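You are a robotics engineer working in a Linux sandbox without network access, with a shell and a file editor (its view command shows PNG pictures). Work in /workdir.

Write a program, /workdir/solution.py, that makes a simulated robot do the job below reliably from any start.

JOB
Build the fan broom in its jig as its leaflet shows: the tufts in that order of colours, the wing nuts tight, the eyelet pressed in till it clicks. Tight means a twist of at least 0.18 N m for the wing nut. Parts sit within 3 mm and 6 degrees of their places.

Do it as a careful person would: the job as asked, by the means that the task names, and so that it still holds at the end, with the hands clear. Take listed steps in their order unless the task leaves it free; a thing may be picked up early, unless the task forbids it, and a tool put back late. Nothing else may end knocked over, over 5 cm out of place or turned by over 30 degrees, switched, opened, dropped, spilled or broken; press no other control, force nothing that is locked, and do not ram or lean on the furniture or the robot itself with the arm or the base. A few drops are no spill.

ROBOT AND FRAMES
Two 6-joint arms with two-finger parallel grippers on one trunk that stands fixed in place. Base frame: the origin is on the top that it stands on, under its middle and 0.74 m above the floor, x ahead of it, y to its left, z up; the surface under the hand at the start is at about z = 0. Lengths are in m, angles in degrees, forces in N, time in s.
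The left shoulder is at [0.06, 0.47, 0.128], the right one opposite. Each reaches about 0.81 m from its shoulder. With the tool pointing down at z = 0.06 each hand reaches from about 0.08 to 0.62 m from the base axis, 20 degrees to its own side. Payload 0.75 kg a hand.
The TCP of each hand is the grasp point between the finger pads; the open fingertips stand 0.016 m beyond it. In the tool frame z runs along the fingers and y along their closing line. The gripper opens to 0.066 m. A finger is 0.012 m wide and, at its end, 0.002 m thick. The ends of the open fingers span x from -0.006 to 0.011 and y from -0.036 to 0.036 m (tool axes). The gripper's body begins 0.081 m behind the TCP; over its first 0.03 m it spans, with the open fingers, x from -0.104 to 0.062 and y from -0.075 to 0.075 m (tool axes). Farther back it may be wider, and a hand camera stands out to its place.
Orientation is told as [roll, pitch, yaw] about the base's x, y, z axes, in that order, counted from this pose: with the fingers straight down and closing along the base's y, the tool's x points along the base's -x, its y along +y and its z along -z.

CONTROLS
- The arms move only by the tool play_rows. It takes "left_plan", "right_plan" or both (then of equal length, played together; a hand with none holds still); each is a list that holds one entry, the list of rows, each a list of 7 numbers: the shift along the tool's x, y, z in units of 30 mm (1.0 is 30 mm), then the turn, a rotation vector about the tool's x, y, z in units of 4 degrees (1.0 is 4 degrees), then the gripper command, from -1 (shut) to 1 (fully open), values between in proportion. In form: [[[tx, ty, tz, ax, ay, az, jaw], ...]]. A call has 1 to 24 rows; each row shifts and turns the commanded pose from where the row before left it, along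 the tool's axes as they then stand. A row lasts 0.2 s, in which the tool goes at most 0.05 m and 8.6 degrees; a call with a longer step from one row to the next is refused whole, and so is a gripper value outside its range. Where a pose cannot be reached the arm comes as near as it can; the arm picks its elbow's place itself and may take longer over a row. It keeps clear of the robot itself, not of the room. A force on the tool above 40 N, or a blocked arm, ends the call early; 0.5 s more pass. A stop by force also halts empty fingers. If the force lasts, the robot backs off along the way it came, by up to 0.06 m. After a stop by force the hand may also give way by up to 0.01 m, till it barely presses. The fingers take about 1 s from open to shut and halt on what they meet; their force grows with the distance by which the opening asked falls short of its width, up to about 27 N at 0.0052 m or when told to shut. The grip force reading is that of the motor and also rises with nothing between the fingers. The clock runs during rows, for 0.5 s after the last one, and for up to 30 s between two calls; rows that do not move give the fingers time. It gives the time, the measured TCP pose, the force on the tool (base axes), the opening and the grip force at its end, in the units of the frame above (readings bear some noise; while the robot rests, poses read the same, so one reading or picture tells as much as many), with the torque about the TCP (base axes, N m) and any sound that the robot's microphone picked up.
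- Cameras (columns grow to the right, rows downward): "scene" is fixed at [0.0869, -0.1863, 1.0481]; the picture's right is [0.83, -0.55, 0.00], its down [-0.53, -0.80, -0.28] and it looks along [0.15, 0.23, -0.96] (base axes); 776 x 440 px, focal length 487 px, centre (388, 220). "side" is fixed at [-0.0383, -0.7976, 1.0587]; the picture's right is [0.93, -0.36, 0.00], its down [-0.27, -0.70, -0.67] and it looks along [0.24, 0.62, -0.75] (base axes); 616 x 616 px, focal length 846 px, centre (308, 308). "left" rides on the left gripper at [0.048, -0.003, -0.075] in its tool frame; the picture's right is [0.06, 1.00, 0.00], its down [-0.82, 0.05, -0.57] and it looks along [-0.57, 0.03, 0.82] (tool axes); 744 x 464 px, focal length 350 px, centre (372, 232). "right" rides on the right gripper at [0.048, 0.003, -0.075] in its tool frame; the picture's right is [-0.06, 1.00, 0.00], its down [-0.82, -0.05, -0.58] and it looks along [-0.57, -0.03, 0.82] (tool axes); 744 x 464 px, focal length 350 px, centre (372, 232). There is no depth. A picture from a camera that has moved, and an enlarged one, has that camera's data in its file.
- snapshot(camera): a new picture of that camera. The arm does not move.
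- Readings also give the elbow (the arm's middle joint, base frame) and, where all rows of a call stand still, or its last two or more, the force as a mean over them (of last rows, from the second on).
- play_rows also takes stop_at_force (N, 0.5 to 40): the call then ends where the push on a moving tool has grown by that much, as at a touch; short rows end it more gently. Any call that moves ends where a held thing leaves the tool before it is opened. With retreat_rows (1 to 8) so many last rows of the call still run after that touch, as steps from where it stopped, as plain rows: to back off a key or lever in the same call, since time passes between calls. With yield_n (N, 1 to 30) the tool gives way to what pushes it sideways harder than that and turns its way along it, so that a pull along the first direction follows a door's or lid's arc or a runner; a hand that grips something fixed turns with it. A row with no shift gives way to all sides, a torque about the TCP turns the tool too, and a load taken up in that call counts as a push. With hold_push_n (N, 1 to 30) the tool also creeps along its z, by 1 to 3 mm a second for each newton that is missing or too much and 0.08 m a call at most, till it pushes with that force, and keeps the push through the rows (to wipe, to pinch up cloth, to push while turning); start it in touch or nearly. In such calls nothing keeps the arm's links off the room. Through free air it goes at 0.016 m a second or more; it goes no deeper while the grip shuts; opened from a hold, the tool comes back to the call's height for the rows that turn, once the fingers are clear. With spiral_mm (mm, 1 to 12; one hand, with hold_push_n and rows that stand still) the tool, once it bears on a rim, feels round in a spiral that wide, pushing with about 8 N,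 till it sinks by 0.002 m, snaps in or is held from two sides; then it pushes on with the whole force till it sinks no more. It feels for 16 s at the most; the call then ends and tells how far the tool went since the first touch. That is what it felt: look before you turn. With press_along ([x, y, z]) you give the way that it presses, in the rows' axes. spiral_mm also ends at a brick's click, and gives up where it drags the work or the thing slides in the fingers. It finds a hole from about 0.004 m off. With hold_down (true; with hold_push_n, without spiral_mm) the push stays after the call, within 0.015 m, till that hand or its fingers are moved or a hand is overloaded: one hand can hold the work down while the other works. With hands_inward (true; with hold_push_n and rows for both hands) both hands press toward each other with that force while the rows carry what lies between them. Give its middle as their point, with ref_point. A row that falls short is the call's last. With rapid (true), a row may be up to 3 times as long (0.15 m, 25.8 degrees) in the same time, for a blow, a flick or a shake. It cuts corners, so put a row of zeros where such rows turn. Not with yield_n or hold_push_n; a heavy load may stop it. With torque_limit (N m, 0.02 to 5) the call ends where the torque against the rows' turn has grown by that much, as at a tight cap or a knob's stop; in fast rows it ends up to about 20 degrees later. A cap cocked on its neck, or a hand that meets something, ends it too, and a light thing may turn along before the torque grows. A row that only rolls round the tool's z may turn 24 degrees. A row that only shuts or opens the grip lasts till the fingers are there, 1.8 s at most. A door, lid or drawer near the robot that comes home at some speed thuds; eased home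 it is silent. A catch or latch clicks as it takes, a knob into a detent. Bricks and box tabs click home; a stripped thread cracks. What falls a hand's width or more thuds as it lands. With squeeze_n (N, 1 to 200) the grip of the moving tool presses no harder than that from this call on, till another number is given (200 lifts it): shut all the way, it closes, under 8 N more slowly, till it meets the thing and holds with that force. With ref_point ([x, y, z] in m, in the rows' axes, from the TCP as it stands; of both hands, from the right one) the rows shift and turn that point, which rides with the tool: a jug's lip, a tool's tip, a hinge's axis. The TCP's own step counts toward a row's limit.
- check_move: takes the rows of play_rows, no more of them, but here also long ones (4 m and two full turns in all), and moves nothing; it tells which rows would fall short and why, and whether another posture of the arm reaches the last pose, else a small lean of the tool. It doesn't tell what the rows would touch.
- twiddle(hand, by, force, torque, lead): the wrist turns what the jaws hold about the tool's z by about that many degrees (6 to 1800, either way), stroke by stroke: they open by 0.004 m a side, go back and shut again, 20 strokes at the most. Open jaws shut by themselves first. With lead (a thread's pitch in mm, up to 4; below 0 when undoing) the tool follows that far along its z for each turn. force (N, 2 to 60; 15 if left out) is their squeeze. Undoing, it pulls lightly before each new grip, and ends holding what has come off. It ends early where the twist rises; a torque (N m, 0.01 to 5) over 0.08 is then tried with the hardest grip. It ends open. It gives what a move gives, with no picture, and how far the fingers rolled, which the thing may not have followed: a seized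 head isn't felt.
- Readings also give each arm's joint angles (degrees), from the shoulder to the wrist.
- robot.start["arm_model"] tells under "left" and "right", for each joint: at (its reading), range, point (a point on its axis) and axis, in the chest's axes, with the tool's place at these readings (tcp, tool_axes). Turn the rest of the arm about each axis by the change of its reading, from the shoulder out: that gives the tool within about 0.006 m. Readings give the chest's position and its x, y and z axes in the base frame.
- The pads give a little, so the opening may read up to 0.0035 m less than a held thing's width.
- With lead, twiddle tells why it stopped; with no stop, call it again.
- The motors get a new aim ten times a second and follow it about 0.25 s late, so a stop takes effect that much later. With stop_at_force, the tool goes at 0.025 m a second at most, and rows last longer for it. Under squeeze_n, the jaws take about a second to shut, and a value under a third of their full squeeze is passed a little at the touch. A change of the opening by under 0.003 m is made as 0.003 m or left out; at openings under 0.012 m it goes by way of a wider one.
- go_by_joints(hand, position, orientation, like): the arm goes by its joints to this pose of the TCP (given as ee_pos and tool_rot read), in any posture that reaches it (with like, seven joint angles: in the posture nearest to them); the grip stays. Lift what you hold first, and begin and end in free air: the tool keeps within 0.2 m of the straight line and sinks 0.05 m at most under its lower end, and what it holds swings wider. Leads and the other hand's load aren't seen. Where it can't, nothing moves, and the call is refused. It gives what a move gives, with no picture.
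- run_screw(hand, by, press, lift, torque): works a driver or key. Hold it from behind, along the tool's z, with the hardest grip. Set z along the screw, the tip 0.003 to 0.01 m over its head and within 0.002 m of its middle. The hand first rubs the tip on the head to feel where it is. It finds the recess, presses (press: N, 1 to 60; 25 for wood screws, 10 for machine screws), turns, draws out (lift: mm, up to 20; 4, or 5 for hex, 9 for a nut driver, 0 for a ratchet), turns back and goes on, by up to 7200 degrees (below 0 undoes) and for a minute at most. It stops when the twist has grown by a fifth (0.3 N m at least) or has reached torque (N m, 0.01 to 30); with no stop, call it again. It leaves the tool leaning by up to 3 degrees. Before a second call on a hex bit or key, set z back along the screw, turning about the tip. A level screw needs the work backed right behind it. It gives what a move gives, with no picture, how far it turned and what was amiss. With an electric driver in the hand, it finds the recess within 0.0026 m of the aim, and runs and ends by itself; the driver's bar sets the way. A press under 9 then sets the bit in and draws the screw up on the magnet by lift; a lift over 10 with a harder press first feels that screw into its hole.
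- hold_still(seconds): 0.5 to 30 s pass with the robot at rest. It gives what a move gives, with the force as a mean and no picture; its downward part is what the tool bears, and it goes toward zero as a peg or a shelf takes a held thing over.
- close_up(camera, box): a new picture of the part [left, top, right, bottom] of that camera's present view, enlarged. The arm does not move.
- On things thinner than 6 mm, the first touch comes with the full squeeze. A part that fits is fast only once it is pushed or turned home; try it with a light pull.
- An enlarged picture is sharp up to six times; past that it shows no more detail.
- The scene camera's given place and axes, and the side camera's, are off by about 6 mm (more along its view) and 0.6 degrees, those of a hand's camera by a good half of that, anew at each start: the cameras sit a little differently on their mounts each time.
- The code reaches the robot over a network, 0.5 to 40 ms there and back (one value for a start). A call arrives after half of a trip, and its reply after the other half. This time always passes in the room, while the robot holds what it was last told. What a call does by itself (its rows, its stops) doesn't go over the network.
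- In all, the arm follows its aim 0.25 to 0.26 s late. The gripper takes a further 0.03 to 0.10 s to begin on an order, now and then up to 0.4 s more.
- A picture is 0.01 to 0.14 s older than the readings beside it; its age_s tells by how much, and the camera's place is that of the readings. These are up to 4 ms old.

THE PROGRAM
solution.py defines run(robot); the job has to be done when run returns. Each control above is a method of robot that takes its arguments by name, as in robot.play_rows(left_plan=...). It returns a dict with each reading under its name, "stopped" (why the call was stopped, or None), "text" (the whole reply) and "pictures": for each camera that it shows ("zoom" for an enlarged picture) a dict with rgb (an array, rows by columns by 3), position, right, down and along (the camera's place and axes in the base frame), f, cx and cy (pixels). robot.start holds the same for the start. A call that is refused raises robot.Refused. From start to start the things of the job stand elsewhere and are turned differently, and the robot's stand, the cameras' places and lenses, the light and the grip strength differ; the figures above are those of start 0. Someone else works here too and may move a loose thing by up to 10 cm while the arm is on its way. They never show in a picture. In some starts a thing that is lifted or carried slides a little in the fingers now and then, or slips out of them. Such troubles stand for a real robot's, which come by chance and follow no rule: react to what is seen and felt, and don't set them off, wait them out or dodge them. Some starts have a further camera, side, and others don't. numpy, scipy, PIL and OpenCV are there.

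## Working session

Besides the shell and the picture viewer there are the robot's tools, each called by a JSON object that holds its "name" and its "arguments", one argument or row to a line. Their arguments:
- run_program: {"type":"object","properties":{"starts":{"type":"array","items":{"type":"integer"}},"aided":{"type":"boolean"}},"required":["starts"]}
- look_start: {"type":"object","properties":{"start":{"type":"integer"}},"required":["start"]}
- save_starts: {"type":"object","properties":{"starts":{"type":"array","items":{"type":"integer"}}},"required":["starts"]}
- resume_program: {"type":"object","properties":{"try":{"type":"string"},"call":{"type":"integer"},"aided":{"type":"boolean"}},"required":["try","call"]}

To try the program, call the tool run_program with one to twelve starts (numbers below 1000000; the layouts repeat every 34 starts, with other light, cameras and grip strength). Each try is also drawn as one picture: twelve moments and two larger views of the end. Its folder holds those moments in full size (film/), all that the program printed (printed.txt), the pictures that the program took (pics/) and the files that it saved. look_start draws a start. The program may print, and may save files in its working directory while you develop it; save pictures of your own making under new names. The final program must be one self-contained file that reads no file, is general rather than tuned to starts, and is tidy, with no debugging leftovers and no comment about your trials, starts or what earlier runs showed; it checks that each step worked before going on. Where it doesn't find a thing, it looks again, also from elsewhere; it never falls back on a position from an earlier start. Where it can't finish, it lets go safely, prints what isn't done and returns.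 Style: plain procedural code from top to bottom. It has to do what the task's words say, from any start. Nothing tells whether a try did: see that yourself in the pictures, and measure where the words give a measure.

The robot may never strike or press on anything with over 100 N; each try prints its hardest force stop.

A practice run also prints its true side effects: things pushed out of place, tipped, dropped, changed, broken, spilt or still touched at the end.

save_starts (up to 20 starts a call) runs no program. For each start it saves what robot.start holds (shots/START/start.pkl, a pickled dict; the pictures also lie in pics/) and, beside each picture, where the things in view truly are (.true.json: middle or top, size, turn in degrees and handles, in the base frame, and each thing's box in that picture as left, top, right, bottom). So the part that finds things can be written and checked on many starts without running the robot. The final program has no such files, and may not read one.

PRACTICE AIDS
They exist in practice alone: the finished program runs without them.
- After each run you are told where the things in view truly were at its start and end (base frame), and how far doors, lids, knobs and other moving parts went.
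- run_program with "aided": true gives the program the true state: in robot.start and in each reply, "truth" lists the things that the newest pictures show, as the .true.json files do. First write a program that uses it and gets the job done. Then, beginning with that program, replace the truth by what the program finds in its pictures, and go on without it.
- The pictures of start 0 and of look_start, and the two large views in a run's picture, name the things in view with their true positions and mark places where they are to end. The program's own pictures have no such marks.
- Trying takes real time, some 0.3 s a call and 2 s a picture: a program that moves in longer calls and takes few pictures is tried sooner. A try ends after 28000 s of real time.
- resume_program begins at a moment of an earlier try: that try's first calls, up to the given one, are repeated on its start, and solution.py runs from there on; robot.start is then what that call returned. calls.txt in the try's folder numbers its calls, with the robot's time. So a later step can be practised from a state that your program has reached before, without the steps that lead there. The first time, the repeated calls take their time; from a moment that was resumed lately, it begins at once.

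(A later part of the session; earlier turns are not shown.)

```bash
cd /workdir; cat src/g_plan.py src/e_calib.py
```

```text
# ---------------------------------------------------------------- choosing holds and resting places

DETOUR = 4.


def make_hold(pose, point, width, spare, cost, seats):
    """A way to hold a part: the tool's pose on it, and the point that the fingers press on."""
    return dict(pose=pose, pinch=apply(inv(pose), point), width=width, opening=min(FULL_OPEN, width + 2 * spare),
                cost=cost, seats=seats, touches=False)


def grip(point, depth, width, spare, yaw, pitch, roll=0, cost=0., seats=True):
    """A hold with the fingertips so deep beyond the point."""
    pose = shift(*point) @ pointing(yaw, pitch, roll) @ shift(-TIP[0], 0, depth - TIP[2])
    return make_hold(pose, point, width, spare, cost + (roll / 12) ** 2, seats)


def low_grip(pose, point, across, floor, width, spare, pitch, roll=0, cost=0., seats=True):
    """A hold across a flat part that lies in this pose, with the lower corner of the fingertips on or near the floor."""
    pinch, slope, side = apply(pose, point), np.radians(abs(pitch)), 1 if pitch >= 0 else -1
    lowest = pinch[2] - abs((pose @ across)[2, 0]) * width / 2 - 5.5
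    height = min(3.5, pinch[2] - floor + .4)
    beside = (min(10, height / np.tan(slope + .01)) - height / np.tan(1.29 - slope)) / 2
    level = max(floor + .4 + (width / 2 + spare + 2) * abs(np.sin(np.radians(roll))), lowest)
    corner = flat(*pinch[:2], heading(pose @ across) + 90, level) @ shift(side * beside) @ turn('x', roll)
    on_part = inv(pose) @ corner @ pointing(0, pitch) @ shift(5 * side - TIP[0], 0, -TIP[2])
    return dict(make_hold(on_part, point, width, spare, cost + (roll / 8) ** 2, seats), touches=lowest < floor + .4)


HOLDS = {
    'tuft': [grip((0, along, 0), depth, 13.8, spare, yaw, pitch, roll, cost + 1.5 * (yaw > 0), along > 40)
             for along, depth, spare, cost in ((48, 3.5, 5.5, 0), (54, 2.5, 2.5, 4), (12, 2.5, 2.5, 6), (70, 2.5, 2.5, 12))
             for yaw in (90, -90) for pitch in range(-30, 31, 10) for roll in (-16, -8, 0, 8, 16)],
    'clamp': [grip((*polar(101, angle), 4.5), 2.5, 56, 5, yaw - angle, pitch, cost=abs(angle) / 4)
              for angle in (0, -20, 20) for yaw in (0, 180) for pitch in range(-18, 19, 6)],
    'washer': [grip((0, 0, 1.3), 3, 22, 6, 90, pitch, cost=.3 * (pitch < 0)) for pitch in range(-24, 41, 8)]
    + [low_grip(np.eye(4), (0, 0, 1.3), np.eye(4), 0, 22, spare, pitch, cost=12 - spare)
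       for spare in (6, 2.5) for pitch in range(-16, 33, 8)],
    'nut': [grip((0, 0, 5), 2.5, 14, 7, 0, pitch) for pitch in range(-25, 26, 5)],
    'eyelet': [grip((0, 0, 17), 3, 23, spare, 90, pitch, cost=6 - spare, seats=abs(pitch) < 45)
               for spare in (6, 2.5) for pitch in [*range(-40, 41, 8), *range(50, 311, 10)]]}
TIPPING = {'nut': 20, 'eyelet': 10}


def holds_of(part, pose):
    """The holds on a part in this pose. A nut can also be taken by both wing tips or, as it lies, by one wing from its top."""
    if part['kind'] != 'nut':
        return HOLDS[part['kind']]
    floor, ways = floors(middle_of(part, pose), 7)[0], list(itertools.product((0, 180), range(-50, 51, 5)))
    tips = [low_grip(pose, (0, 0, 16), turn('y', flip), floor, 36, spare, pitch, 0, 7 - spare, False)
            for flip, pitch in ways for spare in (7, 3)]
    wings = [low_grip(pose, (13.35 * side, 0, 16.9), turn('y', 18.5 * side + flip), floor, 10.5, 3, pitch, roll, 3, False)
             for flip, pitch in ways for side in (1, -1) for roll in (0, -12, 12) if lean(pose) > 45]
    return HOLDS['nut'] + tips + [hold for hold in wings if hold['pose'][2, 2] < -.15]


def obstacles(without):
    """The jig and all the parts but one."""
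    return ROOM['fittings'] + hulls(part for part in PARTS if part is not without)


def seated_hulls(parts):
    """The room that these parts will take up in the jig."""
    return hulls(dict(part, pose=ROOM['jig'] @ part['seat']) for part in parts)


def effort(hand, pose, opening, solids):
    """How awkward it is to work at this pose of the tool, and to come and go; infinite where it cannot be done."""
    joints = []
    for stop in (pose, shift(z=28) @ pose, pose @ shift(z=-45)):
        joints.append(joints_for(hand, stop))
        if joints[-1] is None:
            return np.inf
    points = np.vstack([BODY, finger_points(opening)])
    heights = apply(pose, points[:, :3])[:, 2] - points[:, 3]
    far = min(heights[:len(BODY)].min(), clearance(hand, joints[0], ROOM['tall'], points))
    if heights.min() < .1 or far < 6:
        return np.inf
    room = distance(solids, apply(pose, points[:, :3])) - 1.2 * points[:, 3]
    near = room.min()
    if near < -2 or room[points[:, 2] > TIP[2] - 1].min() < .3:
        return np.inf
    if (np.minimum(joints - JOINT_LOW, JOINT_HIGH - joints)[:, [0, 3, 4, 5]] < 3).any() or max(q[2] for q in joints) > 158:
        return np.inf
    stretch = max(0, 60 - min(q[2] for q in joints)) / 14
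    tightness = 3 / (max(near, 0) + .5) + 10 * max(-near, 0) + 20 / far
    misses = sum(who == hand and norm(untwist(inv(pose) @ missed)) < 12 for who, missed in ROOM['misses'])
    return (lean(pose) / 20) ** 2 + stretch ** 2 + tightness + (max(abs(q[5]) for q in joints) / 160) ** 8 + 6 * misses


def easiest(grasps, poses, solids, bound=np.inf):
    """The cheapest of some (cost, hand, hold) at one of some (cost, pose) of the part, as (cost, hand, hold, pose)."""
    best = (bound, None, None, None)
    for cost, hand, hold, *_ in grasps:
        for extra, pose in poses:
            down = -pose[2, :3] @ hold['pose'][:3, 2]
            if down > .5 and cost + extra + 16 * (1 - down) < best[0]:
                total = cost + extra + effort(hand, pose @ hold['pose'], hold['opening'], solids)
                if total < best[0] and is_allowed(hand, joints_for(hand, pose @ hold['pose'])):
                    best = total, hand, hold, pose
    return best


def usable(holds, poses, solids):
    """Each hand and hold that can be used at one of these poses of the part, as (cost, hand, hold, pose), easiest first."""
    found = [easiest([(hold['cost'], hand, hold)], [(0, pose) for pose in poses], solids) for hand in HANDS for hold in holds]
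    return sorted((grasp for grasp in found if grasp[1]), key=lambda grasp: grasp[0])


def is_in_the_way(part):
    """Whether the parts that go in before this one would hem it in."""
    before = seated_hulls(itertools.takewhile(lambda other: other is not part, PARTS))
    if part['pose'] is None or not before or distance(before, middle_of(part)[None])[0] > 150:
        return False
    now, later = ([grasp[0] for grasp in usable(holds_of(part, part['pose']), alike(part, part['pose']), solids)] + [99]
                  for solids in (obstacles(part), obstacles(part) + before))
    return later[0] > now[0] + 1.5


def resting_places(part, hands, near, solids):
    """Poses in which the part can be put down on the table, free of all else and handy for these hands."""
    cells, solids = table_cells(), solids + ROOM['tall']
    room = distance(solids, cells)
    reach = np.array([norm(cells[:, :2] - shoulder(hand)[:2], axis=1) for hand in hands])
    cost = (np.maximum(reach - 470, 0) + np.maximum(280 - reach, 0)).sum(0) / 30 + norm(cells - near, axis=1) / 200
    cost = np.where((room > 30) & (cells[:, 0] > 40), cost + 250 / np.maximum(room, 1), np.inf)
    spots = 0
    while cost.min() < np.inf and spots < 12:
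        spot, poses = cells[cost.argmin()], []
        for rest, span in RESTS[part['kind']][:2]:
            footprint = (np.argwhere(paint([corners for corners, _ in part['solids']], rest, 180, 6))[:, ::-1] - 30) * 6.
            places = [flat(*spot[:2], yaw) for yaw in range(0, span, 20)]
            poses += [place @ rest for place in places
                      if distance(solids, apply(place, np.c_[footprint, np.full(len(footprint), 5)])).min() > 10]
        cost[norm(cells - spot, axis=1) < (45 if poses else 5)] = np.inf
        spots += bool(poses)
        yield from poses


def releases(part, rest):
    """The (cost, pose) in which the part can be let go so that it comes to this rest."""
    most = TIPPING.get(part['kind'], 0) * (lean(rest) < 1)
    return [((tip / 8) ** 2, shift(z=7 * np.sin(np.radians(abs(tip)))) @ pose @ turn('x', tip))
            for tip in sorted(range(-most, most + 1, 5), key=abs) for pose in alike(part, rest)]


def onward_cost(part, rest, gives, solids, bound):
    """What it costs to go on from a rest: to the seat, or else by a hold from the part's top, which can set it upright."""
    poses = [(0, pose) for pose in alike(part, rest)]
    cost = easiest(gives[:40], poses, solids, bound)[0]
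    holds = [hold for hold in holds_of(part, rest) if hold['pose'][2, 2] < -.55] if cost > 40 else []
    return easiest([(40 + hold['cost'], hand, hold) for hand in HANDS for hold in holds], poses, solids, cost)[0]


def plan(part, seats, aside=False):
    """The next move of a part, straight to a seat or to a rest from which that is easier; None if there is none.

    Gives the hand, the hold, the part's pose as that hold counts it, the pose to bring it to, and whether that is a seat.
    """
    solids, holds = obstacles(part), holds_of(part, part['pose'])
    takes = usable(holds, alike(part, part['pose']), solids)
    gives = usable([hold for hold in holds if hold['seats']], seats, solids)
    if not gives:
        raise Trouble(f'the seat of the {part["kind"]} is blocked or out of reach')
    if not takes:
        return None
    best = min(((take[0] + give[0] - take[2]['cost'], *take[1:], give[3], True) for take in takes for give in gives
                if take[1] == give[1] and take[2] is give[2] and not aside), key=lambda move: move[0], default=(np.inf,))
    least = DETOUR + takes[0][0] + gives[0][0]
    later = solids + seated_hulls(PARTS)
    for rest in resting_places(part, {takes[0][1], gives[0][1]}, middle_of(part), later) if best[0] > least + 2 else ():
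        bound = best[0] - DETOUR - takes[0][0]
        onward = onward_cost(part, rest, gives, later, bound)
        if onward >= bound:
            continue
        cost, hand, hold, release = easiest(takes, releases(part, rest), solids, best[0] - DETOUR - onward)
        if hand:
            start = next(take[3] for take in takes if take[1] == hand and take[2] is hold)
            best = DETOUR + onward + cost, hand, hold, start, release, False
    ROOM['plan cost'] = best[0]
    return best[1:] or None


# ---------------------------------------------------------------- cameras and calibration

JIG_MIDDLE = shift(0, 83, 33)
SHEET = shift(z=5) @ turn('y', 30)
SHEET_CORNERS = np.array([(0, -210, 0), (0, 210, 0), (0, 210, 297), (0, -210, 297)], float)


def hide(pic, pose, corners, margin=0):
    """Leave out the part of the picture that this convex body covers."""
    pixels, depth = project(pic, corners, pose)
    if depth.min() > 3:
        hull = cv2.convexHull(np.clip(pixels, -3e4, 3e4).astype(np.int32))
        cv2.fillConvexPoly(pic['free'], hull, 0)
        cv2.polylines(pic['free'], [hull], True, 0, 2 * margin + 1)


def hide_fingers(pic, pose, width):
    for side in (1, -1):
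        for corners in (np.vstack([FINGER_TIP, FINGER_NECK, FINGER_ROOT[4:] * (.7, .7, 1)]), FINGER_ROOT,
                        block(-25, 22, 5, 75, -80, -55)):
            hide(pic, pose, (corners + (0, width / 2, 0)) * (1, side, 1), 4)


def prepare(camera, raw):
    """A picture with the best known pose of its camera."""
    pic = dict(lens_of(camera, raw), rgb=np.asarray(raw['rgb'], np.float32) * CAMERA[camera]['gains'], pose=eye(camera))
    if camera in HANDS:
        pic['tool'] = tool(camera)
        hide_fingers(pic, pic['tool'], ARM[camera]['width'])
    return pic


def eye(camera):
    """The camera's present pose."""
    return tool(camera) @ ARM[camera]['mount'] if camera in HANDS else CAMERA[camera]['pose']


def take(camera, box=None):
    reply = call('snapshot', camera=camera) if box is None else call('close_up', camera=camera, box=box)
    return prepare(camera, next(iter(reply['pictures'].values())))


def take_close(camera, points, margin):
    """An enlarged picture of these points and the margin around them."""
    lens = dict(CAMERA[camera], pose=eye(camera))
    pixels, depth = project(lens, points)
    size = np.array(lens['free'].shape[::-1], float)
    share = np.clip(((np.ptp(pixels, axis=0) + 2 * margin * lens['f'] / max(depth.min(), 20)) / size).max(), .25, 1)
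    corner = np.clip((pixels.min(0) + pixels.max(0) - size * share) / 2, 0, size * (1 - share))
    return take(camera, np.r_[corner, corner + size * share].round().astype(int).tolist() if share < .9 else None)


def line_edges(model, pic, pose):
    """Like outline, for a model that is only a list of lines, with the same step of colour across each."""
    pixels = project(pic, model['points'], pose)[0]
    along = project(pic, model['points'] + .1 * model['tangents'], pose)[0] - pixels
    keep = np.flatnonzero(in_view(pic, pixels))
    normals = along[:, ::-1] * (1, -1) / (norm(along, axis=1)[:, None] + 1e-9)
    return keep, normals[keep], np.tile(model['step'], (len(keep), 1))


def line_model(lines, count, step):
    shares = np.linspace(.1, .9, count)[:, None]
    return dict(points=np.vstack([a + (b - a) * shares for a, b in lines]), step=step, rough=0.,
                tangents=np.vstack([np.tile((b - a) / norm(b - a), (count, 1)) for a, b in lines]))


def find_mount(hand):
    """Where the camera sits, from the outline of the open fingers."""
    lines = []
    for side in (1, -1):
        tip, neck = ((corners + (0, ARM[hand]['width'] / 2, 0)) * (1, side, 1) for corners in (FINGER_TIP, FINGER_NECK))
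        lines += [line[::side] for line in ((neck[2], tip[2]), (tip[1], tip[0]), (tip[0], neck[0]))]
    pic = take(hand)
    pic['free'][:] = 1
    pose, share = fit_model(line_model(lines, 16, (0, 0, -.6)), pic, pic['tool'], (4, 4, 5, .4, .4, .4),
                            (40, 25, 12, 6, 3), edges=line_edges)[:2]
    if share > .75:
        ARM[hand]['mount'] = inv(pose) @ pic['pose']
    return share > .75


def calibrate():
    """Fit the joints' offsets and the jig's place to all views of the jig."""
    def misfit(x):
        ROOM['jig'], ARM['left']['offsets'], ARM['right']['offsets'] = flat(*x[:3]), x[3:9], x[9:]
        rows = [(x - ROOM['first fit']) / (15, 15, 2, *[2, .7, .7, 2, 2, 2] * 2)]
        for hand, q, seen, spread in ROOM['views']:
            camera = forward(hand, q + ARM[hand]['offsets']) @ ARM[hand]['mount']
            rows.append(untwist(inv(ROOM['jig'] @ JIG_MIDDLE) @ camera @ seen @ JIG_MIDDLE) / spread)
        return np.concatenate(rows)

    ROOM['fit'] = least_squares(misfit, ROOM['fit'], loss='soft_l1', f_scale=2., max_nfev=12).x
    misfit(ROOM['fit'])
    lay_out_room()


def bearing(hand, point):
    return np.degrees(np.arctan2(point[1] - shoulder(hand)[1], point[0] - shoulder(hand)[0]))


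def is_free(hand, pose, room=15):
    q = joints_for(hand, pose)
    return q is not None and clearance(hand, q, ROOM['tall'] + ROOM['low'], bulk(hand)) > room


def view_pose(hand, point, range_, yaws, pitches):
    """The first free pose of the tool from which its camera has the point ahead of the fingers, at that range."""
    ray = np.array([0, -.23, 1])
    ahead, outward = apply(ARM[hand]['mount'], ray / norm(ray) * range_), flat(*point[:2], bearing(hand, point), point[2])
    poses = (outward @ turn('y', -leaning) @ pointing(yaw, pitch) @ shift(*-ahead)
             for leaning in (0, 10, 20, 30) for pitch in pitches for yaw in yaws)
    return next((pose for pose in poses if is_free(hand, pose)), None)


def look_from(hand, point, range_, turned, pitches=(0, 15, 30)):
    """Bring the hand's camera to see a point, with the hand turned by about so much; tells whether it can."""
    pose = view_pose(hand, point, range_, turned * np.array([1, .8, 1.3, .5, 1.6]), pitches)
    if pose is not None:
        take_turn(hand)
        ARM[hand]['jaw'] = FULL_OPEN
        travel(hand, pose)
    return pose is not None


def find_jig(pic):
    """The jig's pose in a picture of the whole table, or None."""
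    guess, score = spot_jig(pic, (0, 800, -500, 500), range(-180, 180, 6))
    pic['free'] &= cv2.erode((pic['rgb'].max(2) > 60).astype(np.uint8), np.ones((3, 3)))
    reaches = (25, 18, 12, 7, 4, 3) if pic['camera'] in HANDS else (8, 5, 3, 2)
    doubt = (15, 15, 15, 4, 4, 5) if pic['camera'] in HANDS else (15, 15, 10, 1, 1, 5)
    pose, share, count = fit_model(ROOM['model'], pic, guess, doubt, reaches)[:3]
    return pose if score > .15 and share > .5 and count > 100 else None


def find_leaflet(pics):
    """Where the leaflet stands beside the jig: its white sheet is brighter than all around it."""
    rim = line_model(list(zip(SHEET_CORNERS, np.roll(SHEET_CORNERS, -1, 0))), 20, (0, 0, .25))
    inward = np.cross((1, 0, 0), rim['tangents']) * 5
    poses = np.array([flat(x, y, yaw) for x in range(150, 240, 4) for y in range(-80, 280, 6) for yaw in range(-8, 9, 2)])
    score = np.zeros(len(poses))
    for pic in pics:
        light, sides = np.log(cv2.blur(pic['rgb'].min(2), (3, 3)) + 12), []
        for points in (rim['points'] + inward, rim['points'] - inward):
            moved = np.einsum('nij,kj->nki', poses, np.c_[apply(SHEET, points), np.ones(len(points))])[..., :3]
            pixels, depth = project(pic, moved, ROOM['jig'])
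            sides.append(np.where(in_view(pic, pixels) & (depth > 20), sample(light, np.clip(pixels, -9, 9999)), np.nan))
        score += np.nansum(np.clip(sides[0] - sides[1], -.1, .25) * (sides[0] > np.median(light) - .3), 1)
    return poses[score.argmax()] if score.max() > 4 else None


def look_at_jig(hand, range_, turned, pitches):
    if not look_from(hand, apply(ROOM['jig'], [0, 70, 30]), range_, turned, pitches):
        return
    pic = take(hand)
    if any(view[0] == hand for view in ROOM['views']):
        seen, share, _, spread = fit_model(ROOM['model'], pic, ROOM['jig'], (15, 15, 15, 4, 4, 4), (25, 14, 7, 4, 3))[:4]
    else:
        seen, share, spread = find_jig(dict(pic, free=pic['free'].copy())), 1., np.zeros(6)
    if seen is not None and share > .6:
        ROOM['views'].append((hand, ARM[hand]['q'], inv(pic['pose']) @ seen, np.hypot(3 * spread, [.5] * 3 + [.12] * 3)))
        calibrate()


def set_up(robot):
    """Find the jig and the leaflet, and learn how far the arms and their cameras are off."""
    ROOM.update(robot=robot, views=[], heard='', mistakes=[], misses=[], play=np.zeros(6), model=make_model(jig_solids(), 3), jig=flat(360, -90, 0), leaflet=shift(150, 95))
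    lay_out_room()
    for hand in HANDS:
        pose = read_pose(robot.start, hand)
        mount = inv(pose) @ given_pose(robot.start['pictures'][hand])
        ARM[hand].update({'q': inverse(hand, pose), 'sent': pose, 'offsets': np.zeros(6), 'mount': mount,
                          'joints': robot.start[hand + '_joint angles'], 'jaw': FULL_OPEN, 'width': FULL_OPEN,
                          'load': np.zeros((0, 4)), 'part': None})
    for camera, raw in robot.start['pictures'].items():
        CAMERA[camera] = dict(lens_of(camera, raw), gains=white_balance(raw), pose=given_pose(raw))
    for hand in HANDS:
        resync(hand)
        park(hand)
        for angle in (0, 40, -40, 80):
            if angle:
                slide(hand, tool(hand) @ turn('z', angle))
            if find_mount(hand):
                break
        else:
            raise Trouble(f'the {hand} fingers were not recognised')
    ROOM['fixed'] = [camera for camera in robot.start['pictures'] if camera not in HANDS]
    pics = {camera: take(camera) for camera in ROOM['fixed']}
    seen = {camera: find_jig(pic) for camera, pic in pics.items()}
    seen = {camera: pose for camera, pose in seen.items() if pose is not None}
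    for pose in list(seen.values())[:1]:
        ROOM['jig'] = flat(*pose[:2, 3], heading(pose))
    ROOM['fit'] = ROOM['first fit'] = np.r_[ROOM['jig'][:2, 3], heading(ROOM['jig']), np.zeros(12)]
    pics = [dict(pics[camera], pose=ROOM['jig'] @ inv(pose) @ pics[camera]['pose']) for camera, pose in seen.items()]
    leaflet = find_leaflet(pics)
    ROOM['leaflet'] = ROOM['leaflet'] if leaflet is None else leaflet
    lay_out_room()
    for hand in HANDS:
        for view in ((300, 0, (5, -5, -15)), (200, 80, (0, 15, 30)), (200, -80, (0, 15, 30)), (190, 0, (15, 0, -10))):
            look_at_jig(hand, *view)
        if sum(view[0] == hand for view in ROOM['views']) < 2:
            raise Trouble(f'the {hand} camera did not find the jig')
        park(hand)
    for camera, pose in seen.items():
        CAMERA[camera]['pose'] = ROOM['jig'] @ inv(pose) @ CAMERA[camera]['pose']
```

```bash
cd /workdir; cat src/a_base.py src/b_models.py src/c_vision.py
```

```text
"""Builds the fan broom in its jig. Lengths are in mm, angles in degrees, poses are 4 x 4 matrices."""
import itertools

import cv2
import numpy as np
from numpy.linalg import inv, norm
from scipy.optimize import least_squares
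from scipy.spatial import ConvexHull
from scipy.spatial.transform import Rotation

HANDS = ('left', 'right')
ARM = {hand: {} for hand in HANDS}
CAMERA = {}
ROOM = {}
PARTS = []


class Trouble(Exception):
    """A step that did not work."""


# ---------------------------------------------------------------- geometry

def shift(x=0., y=0., z=0.):
    pose = np.eye(4)
    pose[:3, 3] = x, y, z
    return pose


def turn(axis, angle):
    i, j = {'x': (1, 2), 'y': (2, 0), 'z': (0, 1)}[axis]
    pose = np.eye(4)
    pose[i, i] = pose[j, j] = np.cos(np.radians(angle))
    pose[j, i] = np.sin(np.radians(angle))
    pose[i, j] = -pose[j, i]
    return pose


def twist(vector):
    """The pose for three shifts and a rotation vector."""
    pose = shift(*vector[:3])
    pose[:3, :3] = cv2.Rodrigues(np.radians(np.array(vector[3:], float)))[0]
    return pose


def untwist(pose):
    return np.r_[pose[:3, 3], Rotation.from_matrix(pose[:3, :3]).as_rotvec(degrees=True)]


def apply(pose, points):
    return np.asarray(points, float) @ pose[:3, :3].T + pose[:3, 3]


def flat(x, y, yaw, z=0.):
    return shift(x, y, z) @ turn('z', yaw)


def heading(pose):
    return np.degrees(np.arctan2(pose[1, 0], pose[0, 0]))


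def lean(pose):
    return np.degrees(np.arccos(min(1., abs(pose[2, 2]))))


def wrap(angle, period=360.):
    return (angle + period / 2) % period - period / 2


def apart(first, second):
    return norm(first[:2, 3] - second[:2, 3])


def polar(radius, angle):
    """A point of the fan; the angle counts from its middle line."""
    return radius * np.sin(np.radians(angle)), radius * np.cos(np.radians(angle))


def pointing(yaw, pitch=0., roll=0.):
    """The tool pointing down; a positive pitch leans it away from its camera."""
    return turn('z', yaw) @ turn('y', pitch) @ turn('x', roll) @ turn('y', 180)


# ---------------------------------------------------------------- shapes of the things

TABLE, WOOD, BROWN, RED, YELLOW, GREEN, BLUE, STRAW, STEEL, HUB, HOLE, DULL, UNSURE = range(13)
TINTS = np.array([(0, 0, 0), (.17, .36, 0), (.38, .25, 0), (.68, .06, 0), (.07, .72, 0), (-.34, .66, 0), (-.35, -.47, 0),
                  (.11, .19, 0), (0, -.03, 0), (0, -.03, 0), (.38, .25, 0), (.2, .2, 0), (0, 0, 0)])
PLATE = [(35, -110), (125.4, 59.8), (164, 169.3), (65, 242.2)]
PLATE += [(-x, y) for x, y in PLATE[::-1]]
STUDS = [polar(112, 47.7), (0, 83), polar(112, -47.7)]
STUD_TOP, CLAMP_TOP, FAN_TOP, HANDLE_TOP = 55., 42.7, 33.7, 30.
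EYE_HOLE = (0, -85)
SLOT_PITCH, SLOT_END = 12, 94.3
WING = [(5, 1), (8, 1), (16, 8), (18, 16), (15, 20.15), (8.9, 18.1), (5, 9.1)]


def prism(outline, bottom, top):
    return np.array([(x, y, z) for z in (bottom, top) for x, y in outline], float)


def circle(radius, middle=(0, 0), corners=16):
    return np.array([polar(radius, angle) for angle in np.arange(corners) * 360 / corners]) + middle


def block(x0, x1, y0, y1, bottom, top):
    return prism([(x0, y0), (x1, y0), (x1, y1), (x0, y1)], bottom, top)


def lathed(profile, middle=(0, 0), corners=16):
    """A round body from (radius, height) pairs."""
    return np.array([(x, y, z) for radius, z in profile for x, y in circle(radius, middle, corners)])


def arc(inner, outer, half, bottom, top, pieces):
    angles = np.linspace(-half, half, pieces + 1)
    return [prism([polar(inner, a), polar(outer, a), polar(outer, b), polar(inner, b)], bottom, top)
            for a, b in zip(angles, angles[1:])]


def ring(inner, outer, bottom, top, chamfer):
    """A ring with chamfered rims, in convex pieces."""
    section = [point for r, s in ((inner, 1), (outer, -1)) for z, t in ((bottom, 1), (top, -1))
               for point in ((r + s * chamfer, z), (r, z + t * chamfer))]
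    return [np.array([(*polar(r, angle + side), z) for r, z in section for side in (0, 15)]) for angle in range(0, 360, 15)]


def make_model(solids, spacing, backdrop=TABLE, rough=0.):
    """Faces and evenly spaced edge points of a list of convex (corners, material) solids with so rough a surface."""
    planes, points, tangents, owners = [], [], [], []
    for corners, material in solids:
        hull = ConvexHull(corners)
        planes.append(hull.equations[np.unique(hull.equations.round(3) + 0., axis=0, return_index=True)[1]])
        for face, neighbours in enumerate(hull.neighbors if material != UNSURE else []):
            for k, other in enumerate(neighbours):
                if other > face and hull.equations[face, :3] @ hull.equations[other, :3] < .9999:
                    start, end = corners[np.delete(hull.simplices[face], k)]
                    count = max(1, round(norm(end - start) / spacing))
                    points += [start + (end - start) * (i + .5) / count for i in range(count)]
                    tangents += [(end - start) / norm(end - start)] * count
                    owners += [material] * count
    return dict(planes=np.vstack(planes).astype(np.float32), firsts=np.cumsum([0] + [len(p) for p in planes[:-1]]),
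                materials=np.array([material for _, material in solids]), points=np.array(points),
                tangents=np.array(tangents), owners=np.array(owners), corners=np.vstack([corners for corners, _ in solids]),
                backdrop=backdrop, rough=rough)


def slot_wall(slot, side, radius):
    return apply(turn('z', -slot * SLOT_PITCH), [8.5 * side, np.sqrt(radius ** 2 - 8.5 ** 2), 0])[:2]


def stud_solid(foot, middle=(0, 0), corners=12):
    return lathed([(2.95, foot), (2.95, STUD_TOP - 1.5), (2, STUD_TOP)], middle, corners)


def jig_solids():
    stock = arc(73, SLOT_END, 54.2, 12, 33.5, 12) + arc(93.5, 130.1, 54.2, 12, 20, 12)
    stock += [block(-13, 13, -70, 76, 12, HANDLE_TOP), block(-15, 15, -100, -70, 12, HANDLE_TOP)]
    stock += [prism([slot_wall(k, 1, 93.5), slot_wall(k, 1, 129.4), slot_wall(k + 1, -1, 129.4),
                     slot_wall(k + 1, -1, 93.5)], 12, 32) for k in range(-3, 3)]
    wood = [prism(PLATE, 0, 12), block(-14.8, 14.8, -110, -100.5, 12, 23.5)] + arc(200.5, 215.6, 43.1, 12, 20.4, 10)
    pins = []
    for side in (-1, 1):
        stock.append(prism([slot_wall(3 * side, side, 93.5), slot_wall(3 * side, side, 129.3), polar(130.1, 45 * side),
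                            polar(130.1, 54.2 * side), polar(93.5, 54.2 * side)], 12, 33.5))
        wood += [block(14 * side, 27.8 * side, y - 12.3, y + 12.3, 12, 23.5) for y in (22.1, -47.9)]
        pins += [prism(circle(4.4, (x * side, y), 12), 12, top) for x, y, top in ((70.1, 19.8, 13), (102.7, 88.9, 24))]
    beside = [block(121, 129, -205, -35, 0, 12), block(113, 137, -205, -35, 0, 3), block(20, 60, -195, -155, 0, 22)]
    studs, hole = [stud_solid(FAN_TOP, stud) for stud in STUDS], [prism(circle(6.5, EYE_HOLE, 24), 13, HANDLE_TOP + .02)]
    groups = (stock, BROWN), (studs, STEEL), (hole, HOLE), (wood, WOOD), (pins, HUB), (beside, UNSURE)
    return [(solid, material) for group, material in groups for solid in group]


def tuft_solids(colour):
    """A tuft along y, from its butt at the origin."""
    along_y = turn('x', -90)
    straw = np.vstack([lathed([(6.5, 75)], corners=8), lathed([(1, 170)], corners=8) * (19, 7, 1)])
    return [(apply(along_y, lathed([(6.8, 2.3), (6.8, 59.7)])), colour),
            (apply(along_y, lathed([(5.2, 0), (5.6, 75)])), DULL), (apply(along_y, straw), UNSURE)]


def clamp_solids():
    holes = [prism(circle(3.75, stud), -.02, 9.02) for stud in STUDS]
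    return [(s, RED) for s in arc(73, 129, 54, 0, 9, 24)] + [(s, DULL) for s in holes]


def washer_solids():
    return [(s, STEEL) for s in ring(3.5, 11, 0, 2.6, .5)]


def nut_solids():
    wing = np.array([(x, y, z) for x, z in WING for y in (-1.75, 1.75)])
    return [(wing, STEEL), (wing * (-1, 1, 1), STEEL)] + [(s, HUB) for s in ring(3.35, 7, 0, 9.1, .5)]


def eyelet_solids():
    shank = [lathed([(5.1, 0), (6.4, 2.1), (6.4, 12)], corners=24)]
    return [(s, STEEL) for s in ring(4, 11.5, 12, 21, .5)] + [(s, HUB) for s in shank]

# ---------------------------------------------------------------- pictures and edge fitting

CREASED = (STEEL, HUB, WOOD, BROWN)
LOOSE = ((WOOD, HUB), (RED, DULL))


def given_pose(raw):
    """The camera's pose as the robot tells it."""
    pose = shift(*np.array(raw['position']) * 1000)
    pose[:3, :3] = Rotation.from_matrix(np.array([raw['right'], raw['down'], raw['along']]).T).as_matrix()
    return pose


def lens_of(camera, raw):
    """A picture's camera data, without its colours."""
    return dict(camera=camera, f=raw['f'], centre=np.array([raw['cx'], raw['cy']]),
                free=np.ones(np.shape(raw['rgb'])[:2], np.uint8))


def white_balance(raw):
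    """The gains that make the plain surfaces in a picture grey."""
    rgb = np.asarray(raw['rgb'], np.float32)[::4, ::4].reshape(-1, 3)
    tint = tint_of(rgb)
    plain = tint[(np.abs(tint).max(1) < .25) & (rgb.min(1) > 60)]
    cast = np.median(plain, 0) if len(plain) > 500 else np.zeros(2)
    return np.exp([-cast[0], 0, cast[1]]).astype(np.float32)


def tint_of(rgb):
    """Red against green and green against blue, which shade hardly changes."""
    return -np.diff(np.log(rgb + 12), axis=-1)


def project(pic, points, pose=np.eye(4)):
    seen = apply(inv(pic['pose']) @ pose, points)
    return pic['f'] * seen[..., :2] / np.maximum(seen[..., 2:], 1) + pic['centre'], seen[..., 2]


def sample(image, pixels, border=cv2.BORDER_REPLICATE):
    pixels = (pixels - .5).astype(np.float32)
    return cv2.remap(image, pixels[..., 0], pixels[..., 1], cv2.INTER_LINEAR, borderMode=border)


def in_view(pic, pixels):
    height, width = pic['free'].shape
    inside = (pixels > 3).all(-1) & (pixels < (width - 3, height - 3)).all(-1)
    u, v = np.moveaxis(np.where(inside[..., None], pixels, 0).astype(int), -1, 0)
    return inside & (pic['free'][v, u] > 0)


def top_view(pic, area, height, cell):
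    """The level plane at this height over (x0, x1, y0, y1): colours, what is in view, and each cell's place."""
    x, y = np.meshgrid(np.arange(area[0], area[1], cell), np.arange(area[2], area[3], cell))
    places = np.stack([x, y, np.full(x.shape, height)], -1)
    pixels, depth = project(pic, places)
    seen = in_view(pic, pixels) & (depth > 20)
    coarse = cell * pic['f'] / np.median(depth[seen]) if seen.any() else 1
    rgb = cv2.GaussianBlur(pic['rgb'], (0, 0), .4 * coarse) if coarse > 1.3 else pic['rgb']
    return sample(rgb, np.clip(pixels, -9, 9999)), seen, places


def first_hit(model, pic, pose, pixels):
    """Material, depth and surface normal of the model at these pixels."""
    camera, planes, breaks = inv(pose) @ pic['pose'], model['planes'], model['firsts'][1:]
    rays = np.float32(camera[:3, :3] @ np.c_[(pixels - pic['centre']) / pic['f'], np.ones(len(pixels))].T)
    heights = np.float32(planes @ camera[:, 3] + 1e-6)
    nearness = (planes[:, :3] / -heights[:, None]) @ rays
    hits = np.zeros((len(breaks) + 2, len(pixels)), np.float32)
    for hit, solid, front in zip(hits[1:], np.split(nearness, breaks), np.split(heights > 0, breaks)):
        if front.any():
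            enter = solid[front].min(0)
            hit[:] = enter * (enter > solid[~front].max(0, initial=0))
    nearest, material = hits.max(0), np.r_[model['backdrop'], model['materials']][hits.argmax(0)]
    face = planes[(nearness == nearest).argmax(0), :3]
    return material, 1 / np.maximum(nearest, 1e-9), face * np.isin(material, CREASED)[:, None]


def differ(first, second, crease):
    """Whether two hits lie on other materials, or on either side of a crease in metal."""
    return (first[0] != second[0]) | (norm(first[2] - second[2], axis=1) > crease)


def outline(model, pic, pose):
    """The numbers of the model's visible edge points, with their normals and steps of tint."""
    pixels, depth = project(pic, model['points'], pose)
    along = project(pic, model['points'] + .1 * model['tangents'], pose)[0] - pixels
    length = norm(along, axis=1)
    keep = np.flatnonzero((depth > 20) & in_view(pic, pixels) & (length * depth > .035 * pic['f']))
    normals = along[keep, ::-1] * (1, -1) / length[keep, None]
    if not len(keep):
        return keep, normals, normals
    crease = .7 if pic['f'] > 7 * depth[keep].mean() else .95
    before, after = (first_hit(model, pic, pose, pixels[keep] + normals * s) for s in (-.05, .05))
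    good = differ(before, after, crease) & (before[0] != UNSURE) & (after[0] != UNSURE)
    good &= np.abs(np.minimum(before[1], after[1]) - depth[keep]) < 1.2
    for near, s in ((before, -2.5), (after, 2.5)):
        if good.any():
            beside = first_hit(model, pic, pose, (pixels[keep] + normals * s)[good])
            good[good] = ~differ([a[good] for a in near], beside, crease)
    return keep[good], normals[good], (TINTS[after[0]] - TINTS[before[0]])[good]


def find_edges(pic, pixels, normals, steps, reach):
    """How far along each normal the picture has its edge, and whether it has one."""
    offsets = np.arange(-reach - 4, reach + 4.1, .5)
    line = pixels[:, None] + normals[:, None] * offsets[:, None]
    across = (normals[:, ::-1] * (1, -1))[:, None]
    profile = np.mean([sample(pic['rgb'], line + across * s) for s in (-1.5, -.5, .5, 1.5)], 0)
    slope = np.pad(norm(profile[:, 2:] - profile[:, :-2], axis=2), ((0, 0), (1, 1)))
    size = norm(steps, axis=1)
    colours = np.dstack([tint_of(profile), np.log(profile[..., 1] + 12)])
    summed = np.cumsum((colours * (steps / np.maximum(size, .01)[:, None] ** 2)[:, None]).sum(2), 1)
    j = np.arange(8, len(offsets) - 8)
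    tinted = np.minimum((summed[:, j + 6] - summed[:, j + 1] - summed[:, j - 2] + summed[:, j - 7]) / 5, 1)
    plain = slope[:, j] / (slope[:, j] + 12)
    strength = np.where((size > .1)[:, None], tinted, plain)
    best = (strength * np.exp(-.5 * (offsets[j] / (.9 * reach)) ** 2)).argmax(1)
    rows = np.arange(len(best))[:, None]
    found = strength[rows[:, 0], best] > .3
    peak = j[best] - 3 + slope[rows, j[best, None] + np.arange(-3, 4)].argmax(1)
    weights = slope[rows, peak[:, None] + np.arange(-2, 3)] ** 2
    return offsets[peak] + .5 * weights @ np.arange(-2, 3) / (weights.sum(1) + 1e-6), found


def fit_model(model, pic, guess, doubt, reaches, frame=None, edges=outline, play=()):
    """Move the model onto the picture's edges, held to the guess by its doubt along and about the frame's axes.

    With a play, and doubts for it, the jig's plate and the clamp may also move against the stock, each in x, y and yaw.
    Gives the pose, the share of the outline that fits, the number of fitting points, the spread left and the play.
    """
    frame = guess if frame is None else frame
    start, doubt, rest = np.r_[np.zeros(6), play], np.array(doubt, float), inv(frame) @ guess
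    move, grain = start, max(1., model['rough'] * pic['f'] / norm(pic['pose'][:3, 3] - frame[:3, 3]))
    for reach in (max(3, int(reach / grain)) for reach in reaches):
        shown, normals, steps = edges(model, pic, frame @ twist(move[:6]) @ rest)

        def placed(vector):
            points = model['points'][shown]
            for materials, loose in zip(LOOSE, vector[6:].reshape(-1, 3)):
                points = np.where(np.isin(model['owners'][shown, None], materials), apply(flat(*loose), points), points)
            return project(pic, points, frame @ twist(vector[:6]) @ rest)[0]

        pixels = placed(move)
        offsets, found = find_edges(pic, pixels, normals * grain, steps, reach) if len(shown) else (0, np.zeros(0, bool))
        if found.sum() < 8:
            return guess, 0., 0, doubt, play

        def misfit(vector):
            return (((placed(vector) - pixels) * normals).sum(1) / grain - offsets)[found]

        for k in range(6):
            error = misfit(move)
            slopes = np.array([(misfit(move + e * 1e-3) - error) * 1e3 for e in np.eye(len(move))]).T
            scale = max(.5, reach / 2 * .6 ** k)
            weights = 1 / (1 + (error / scale) ** 2) / (2 * scale) ** 2
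            stiffness = slopes.T @ (slopes * weights[:, None]) + np.diag(doubt ** -2)
            move = move - np.linalg.solve(stiffness, slopes.T @ (weights * error) + (move - start) / doubt ** 2)
    fitting = int((np.abs(misfit(move)) < 1).sum())
    return frame @ twist(move[:6]) @ rest, fitting / len(shown), fitting, np.sqrt(np.diag(inv(stiffness))), move[6:]


def best_matches(layers, stencil, yaws):
    """For each cell, the best correlation of the layers with the stencil of each yaw, and that yaw."""
    best, best_yaw = np.full(layers[0].shape, -np.inf, np.float32), np.zeros(layers[0].shape)
    for yaw in yaws:
        score = sum(cv2.filter2D(np.float32(layer), -1, np.float32(kernel), borderType=cv2.BORDER_CONSTANT)
                    for layer, kernel in zip(layers, stencil(yaw)))
        best_yaw[score > best] = yaw
        best = np.maximum(best, score)
    return best, best_yaw


def paint(solids, pose, radius, cell):
    """The footprint of convex solids in a square of cells about the origin."""
    half = int(radius / cell)
    image = np.zeros((2 * half + 1, 2 * half + 1), np.uint8)
    for corners in solids:
        cells = (apply(pose, corners)[:, :2] / cell + half) * 16
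        cv2.fillConvexPoly(image, cv2.convexHull(cells.round().astype(np.int32)), 1, shift=4)
    return image.astype(np.float32)


def likeness(rgb, material, width=.11):
    return np.exp(-.5 * (norm(tint_of(rgb) - TINTS[material, :2], axis=-1) / width) ** 2)


def spot_jig(pic, area, yaws):
    """The jig's rough pose from its two wood colours, and how much of it matches."""
    rgb, seen, places = top_view(pic, area, 20, 4)
    wood, brown = likeness(rgb, WOOD) * seen, likeness(rgb, BROWN) * seen
    stock = [corners for corners, material in jig_solids() if material == BROWN]
    plate = [prism(PLATE, 0, 1)]

    def stencil(yaw):
        pose = turn('z', yaw) @ shift(0, -80)
        inner, whole = paint(stock, pose, 230, 4), paint(plate, pose, 230, 4)
        around = cv2.dilate(whole, np.ones((13, 13))) - whole
        return (whole - 3 * inner - around) / whole.sum(), (3 * inner - .5 * whole - .5 * around) / whole.sum()

    score, yaw = best_matches((wood, brown), stencil, yaws)
    cell = np.unravel_index(score.argmax(), score.shape)
    return flat(*places[cell][:2], yaw[cell]) @ shift(0, -80), score[cell]
```

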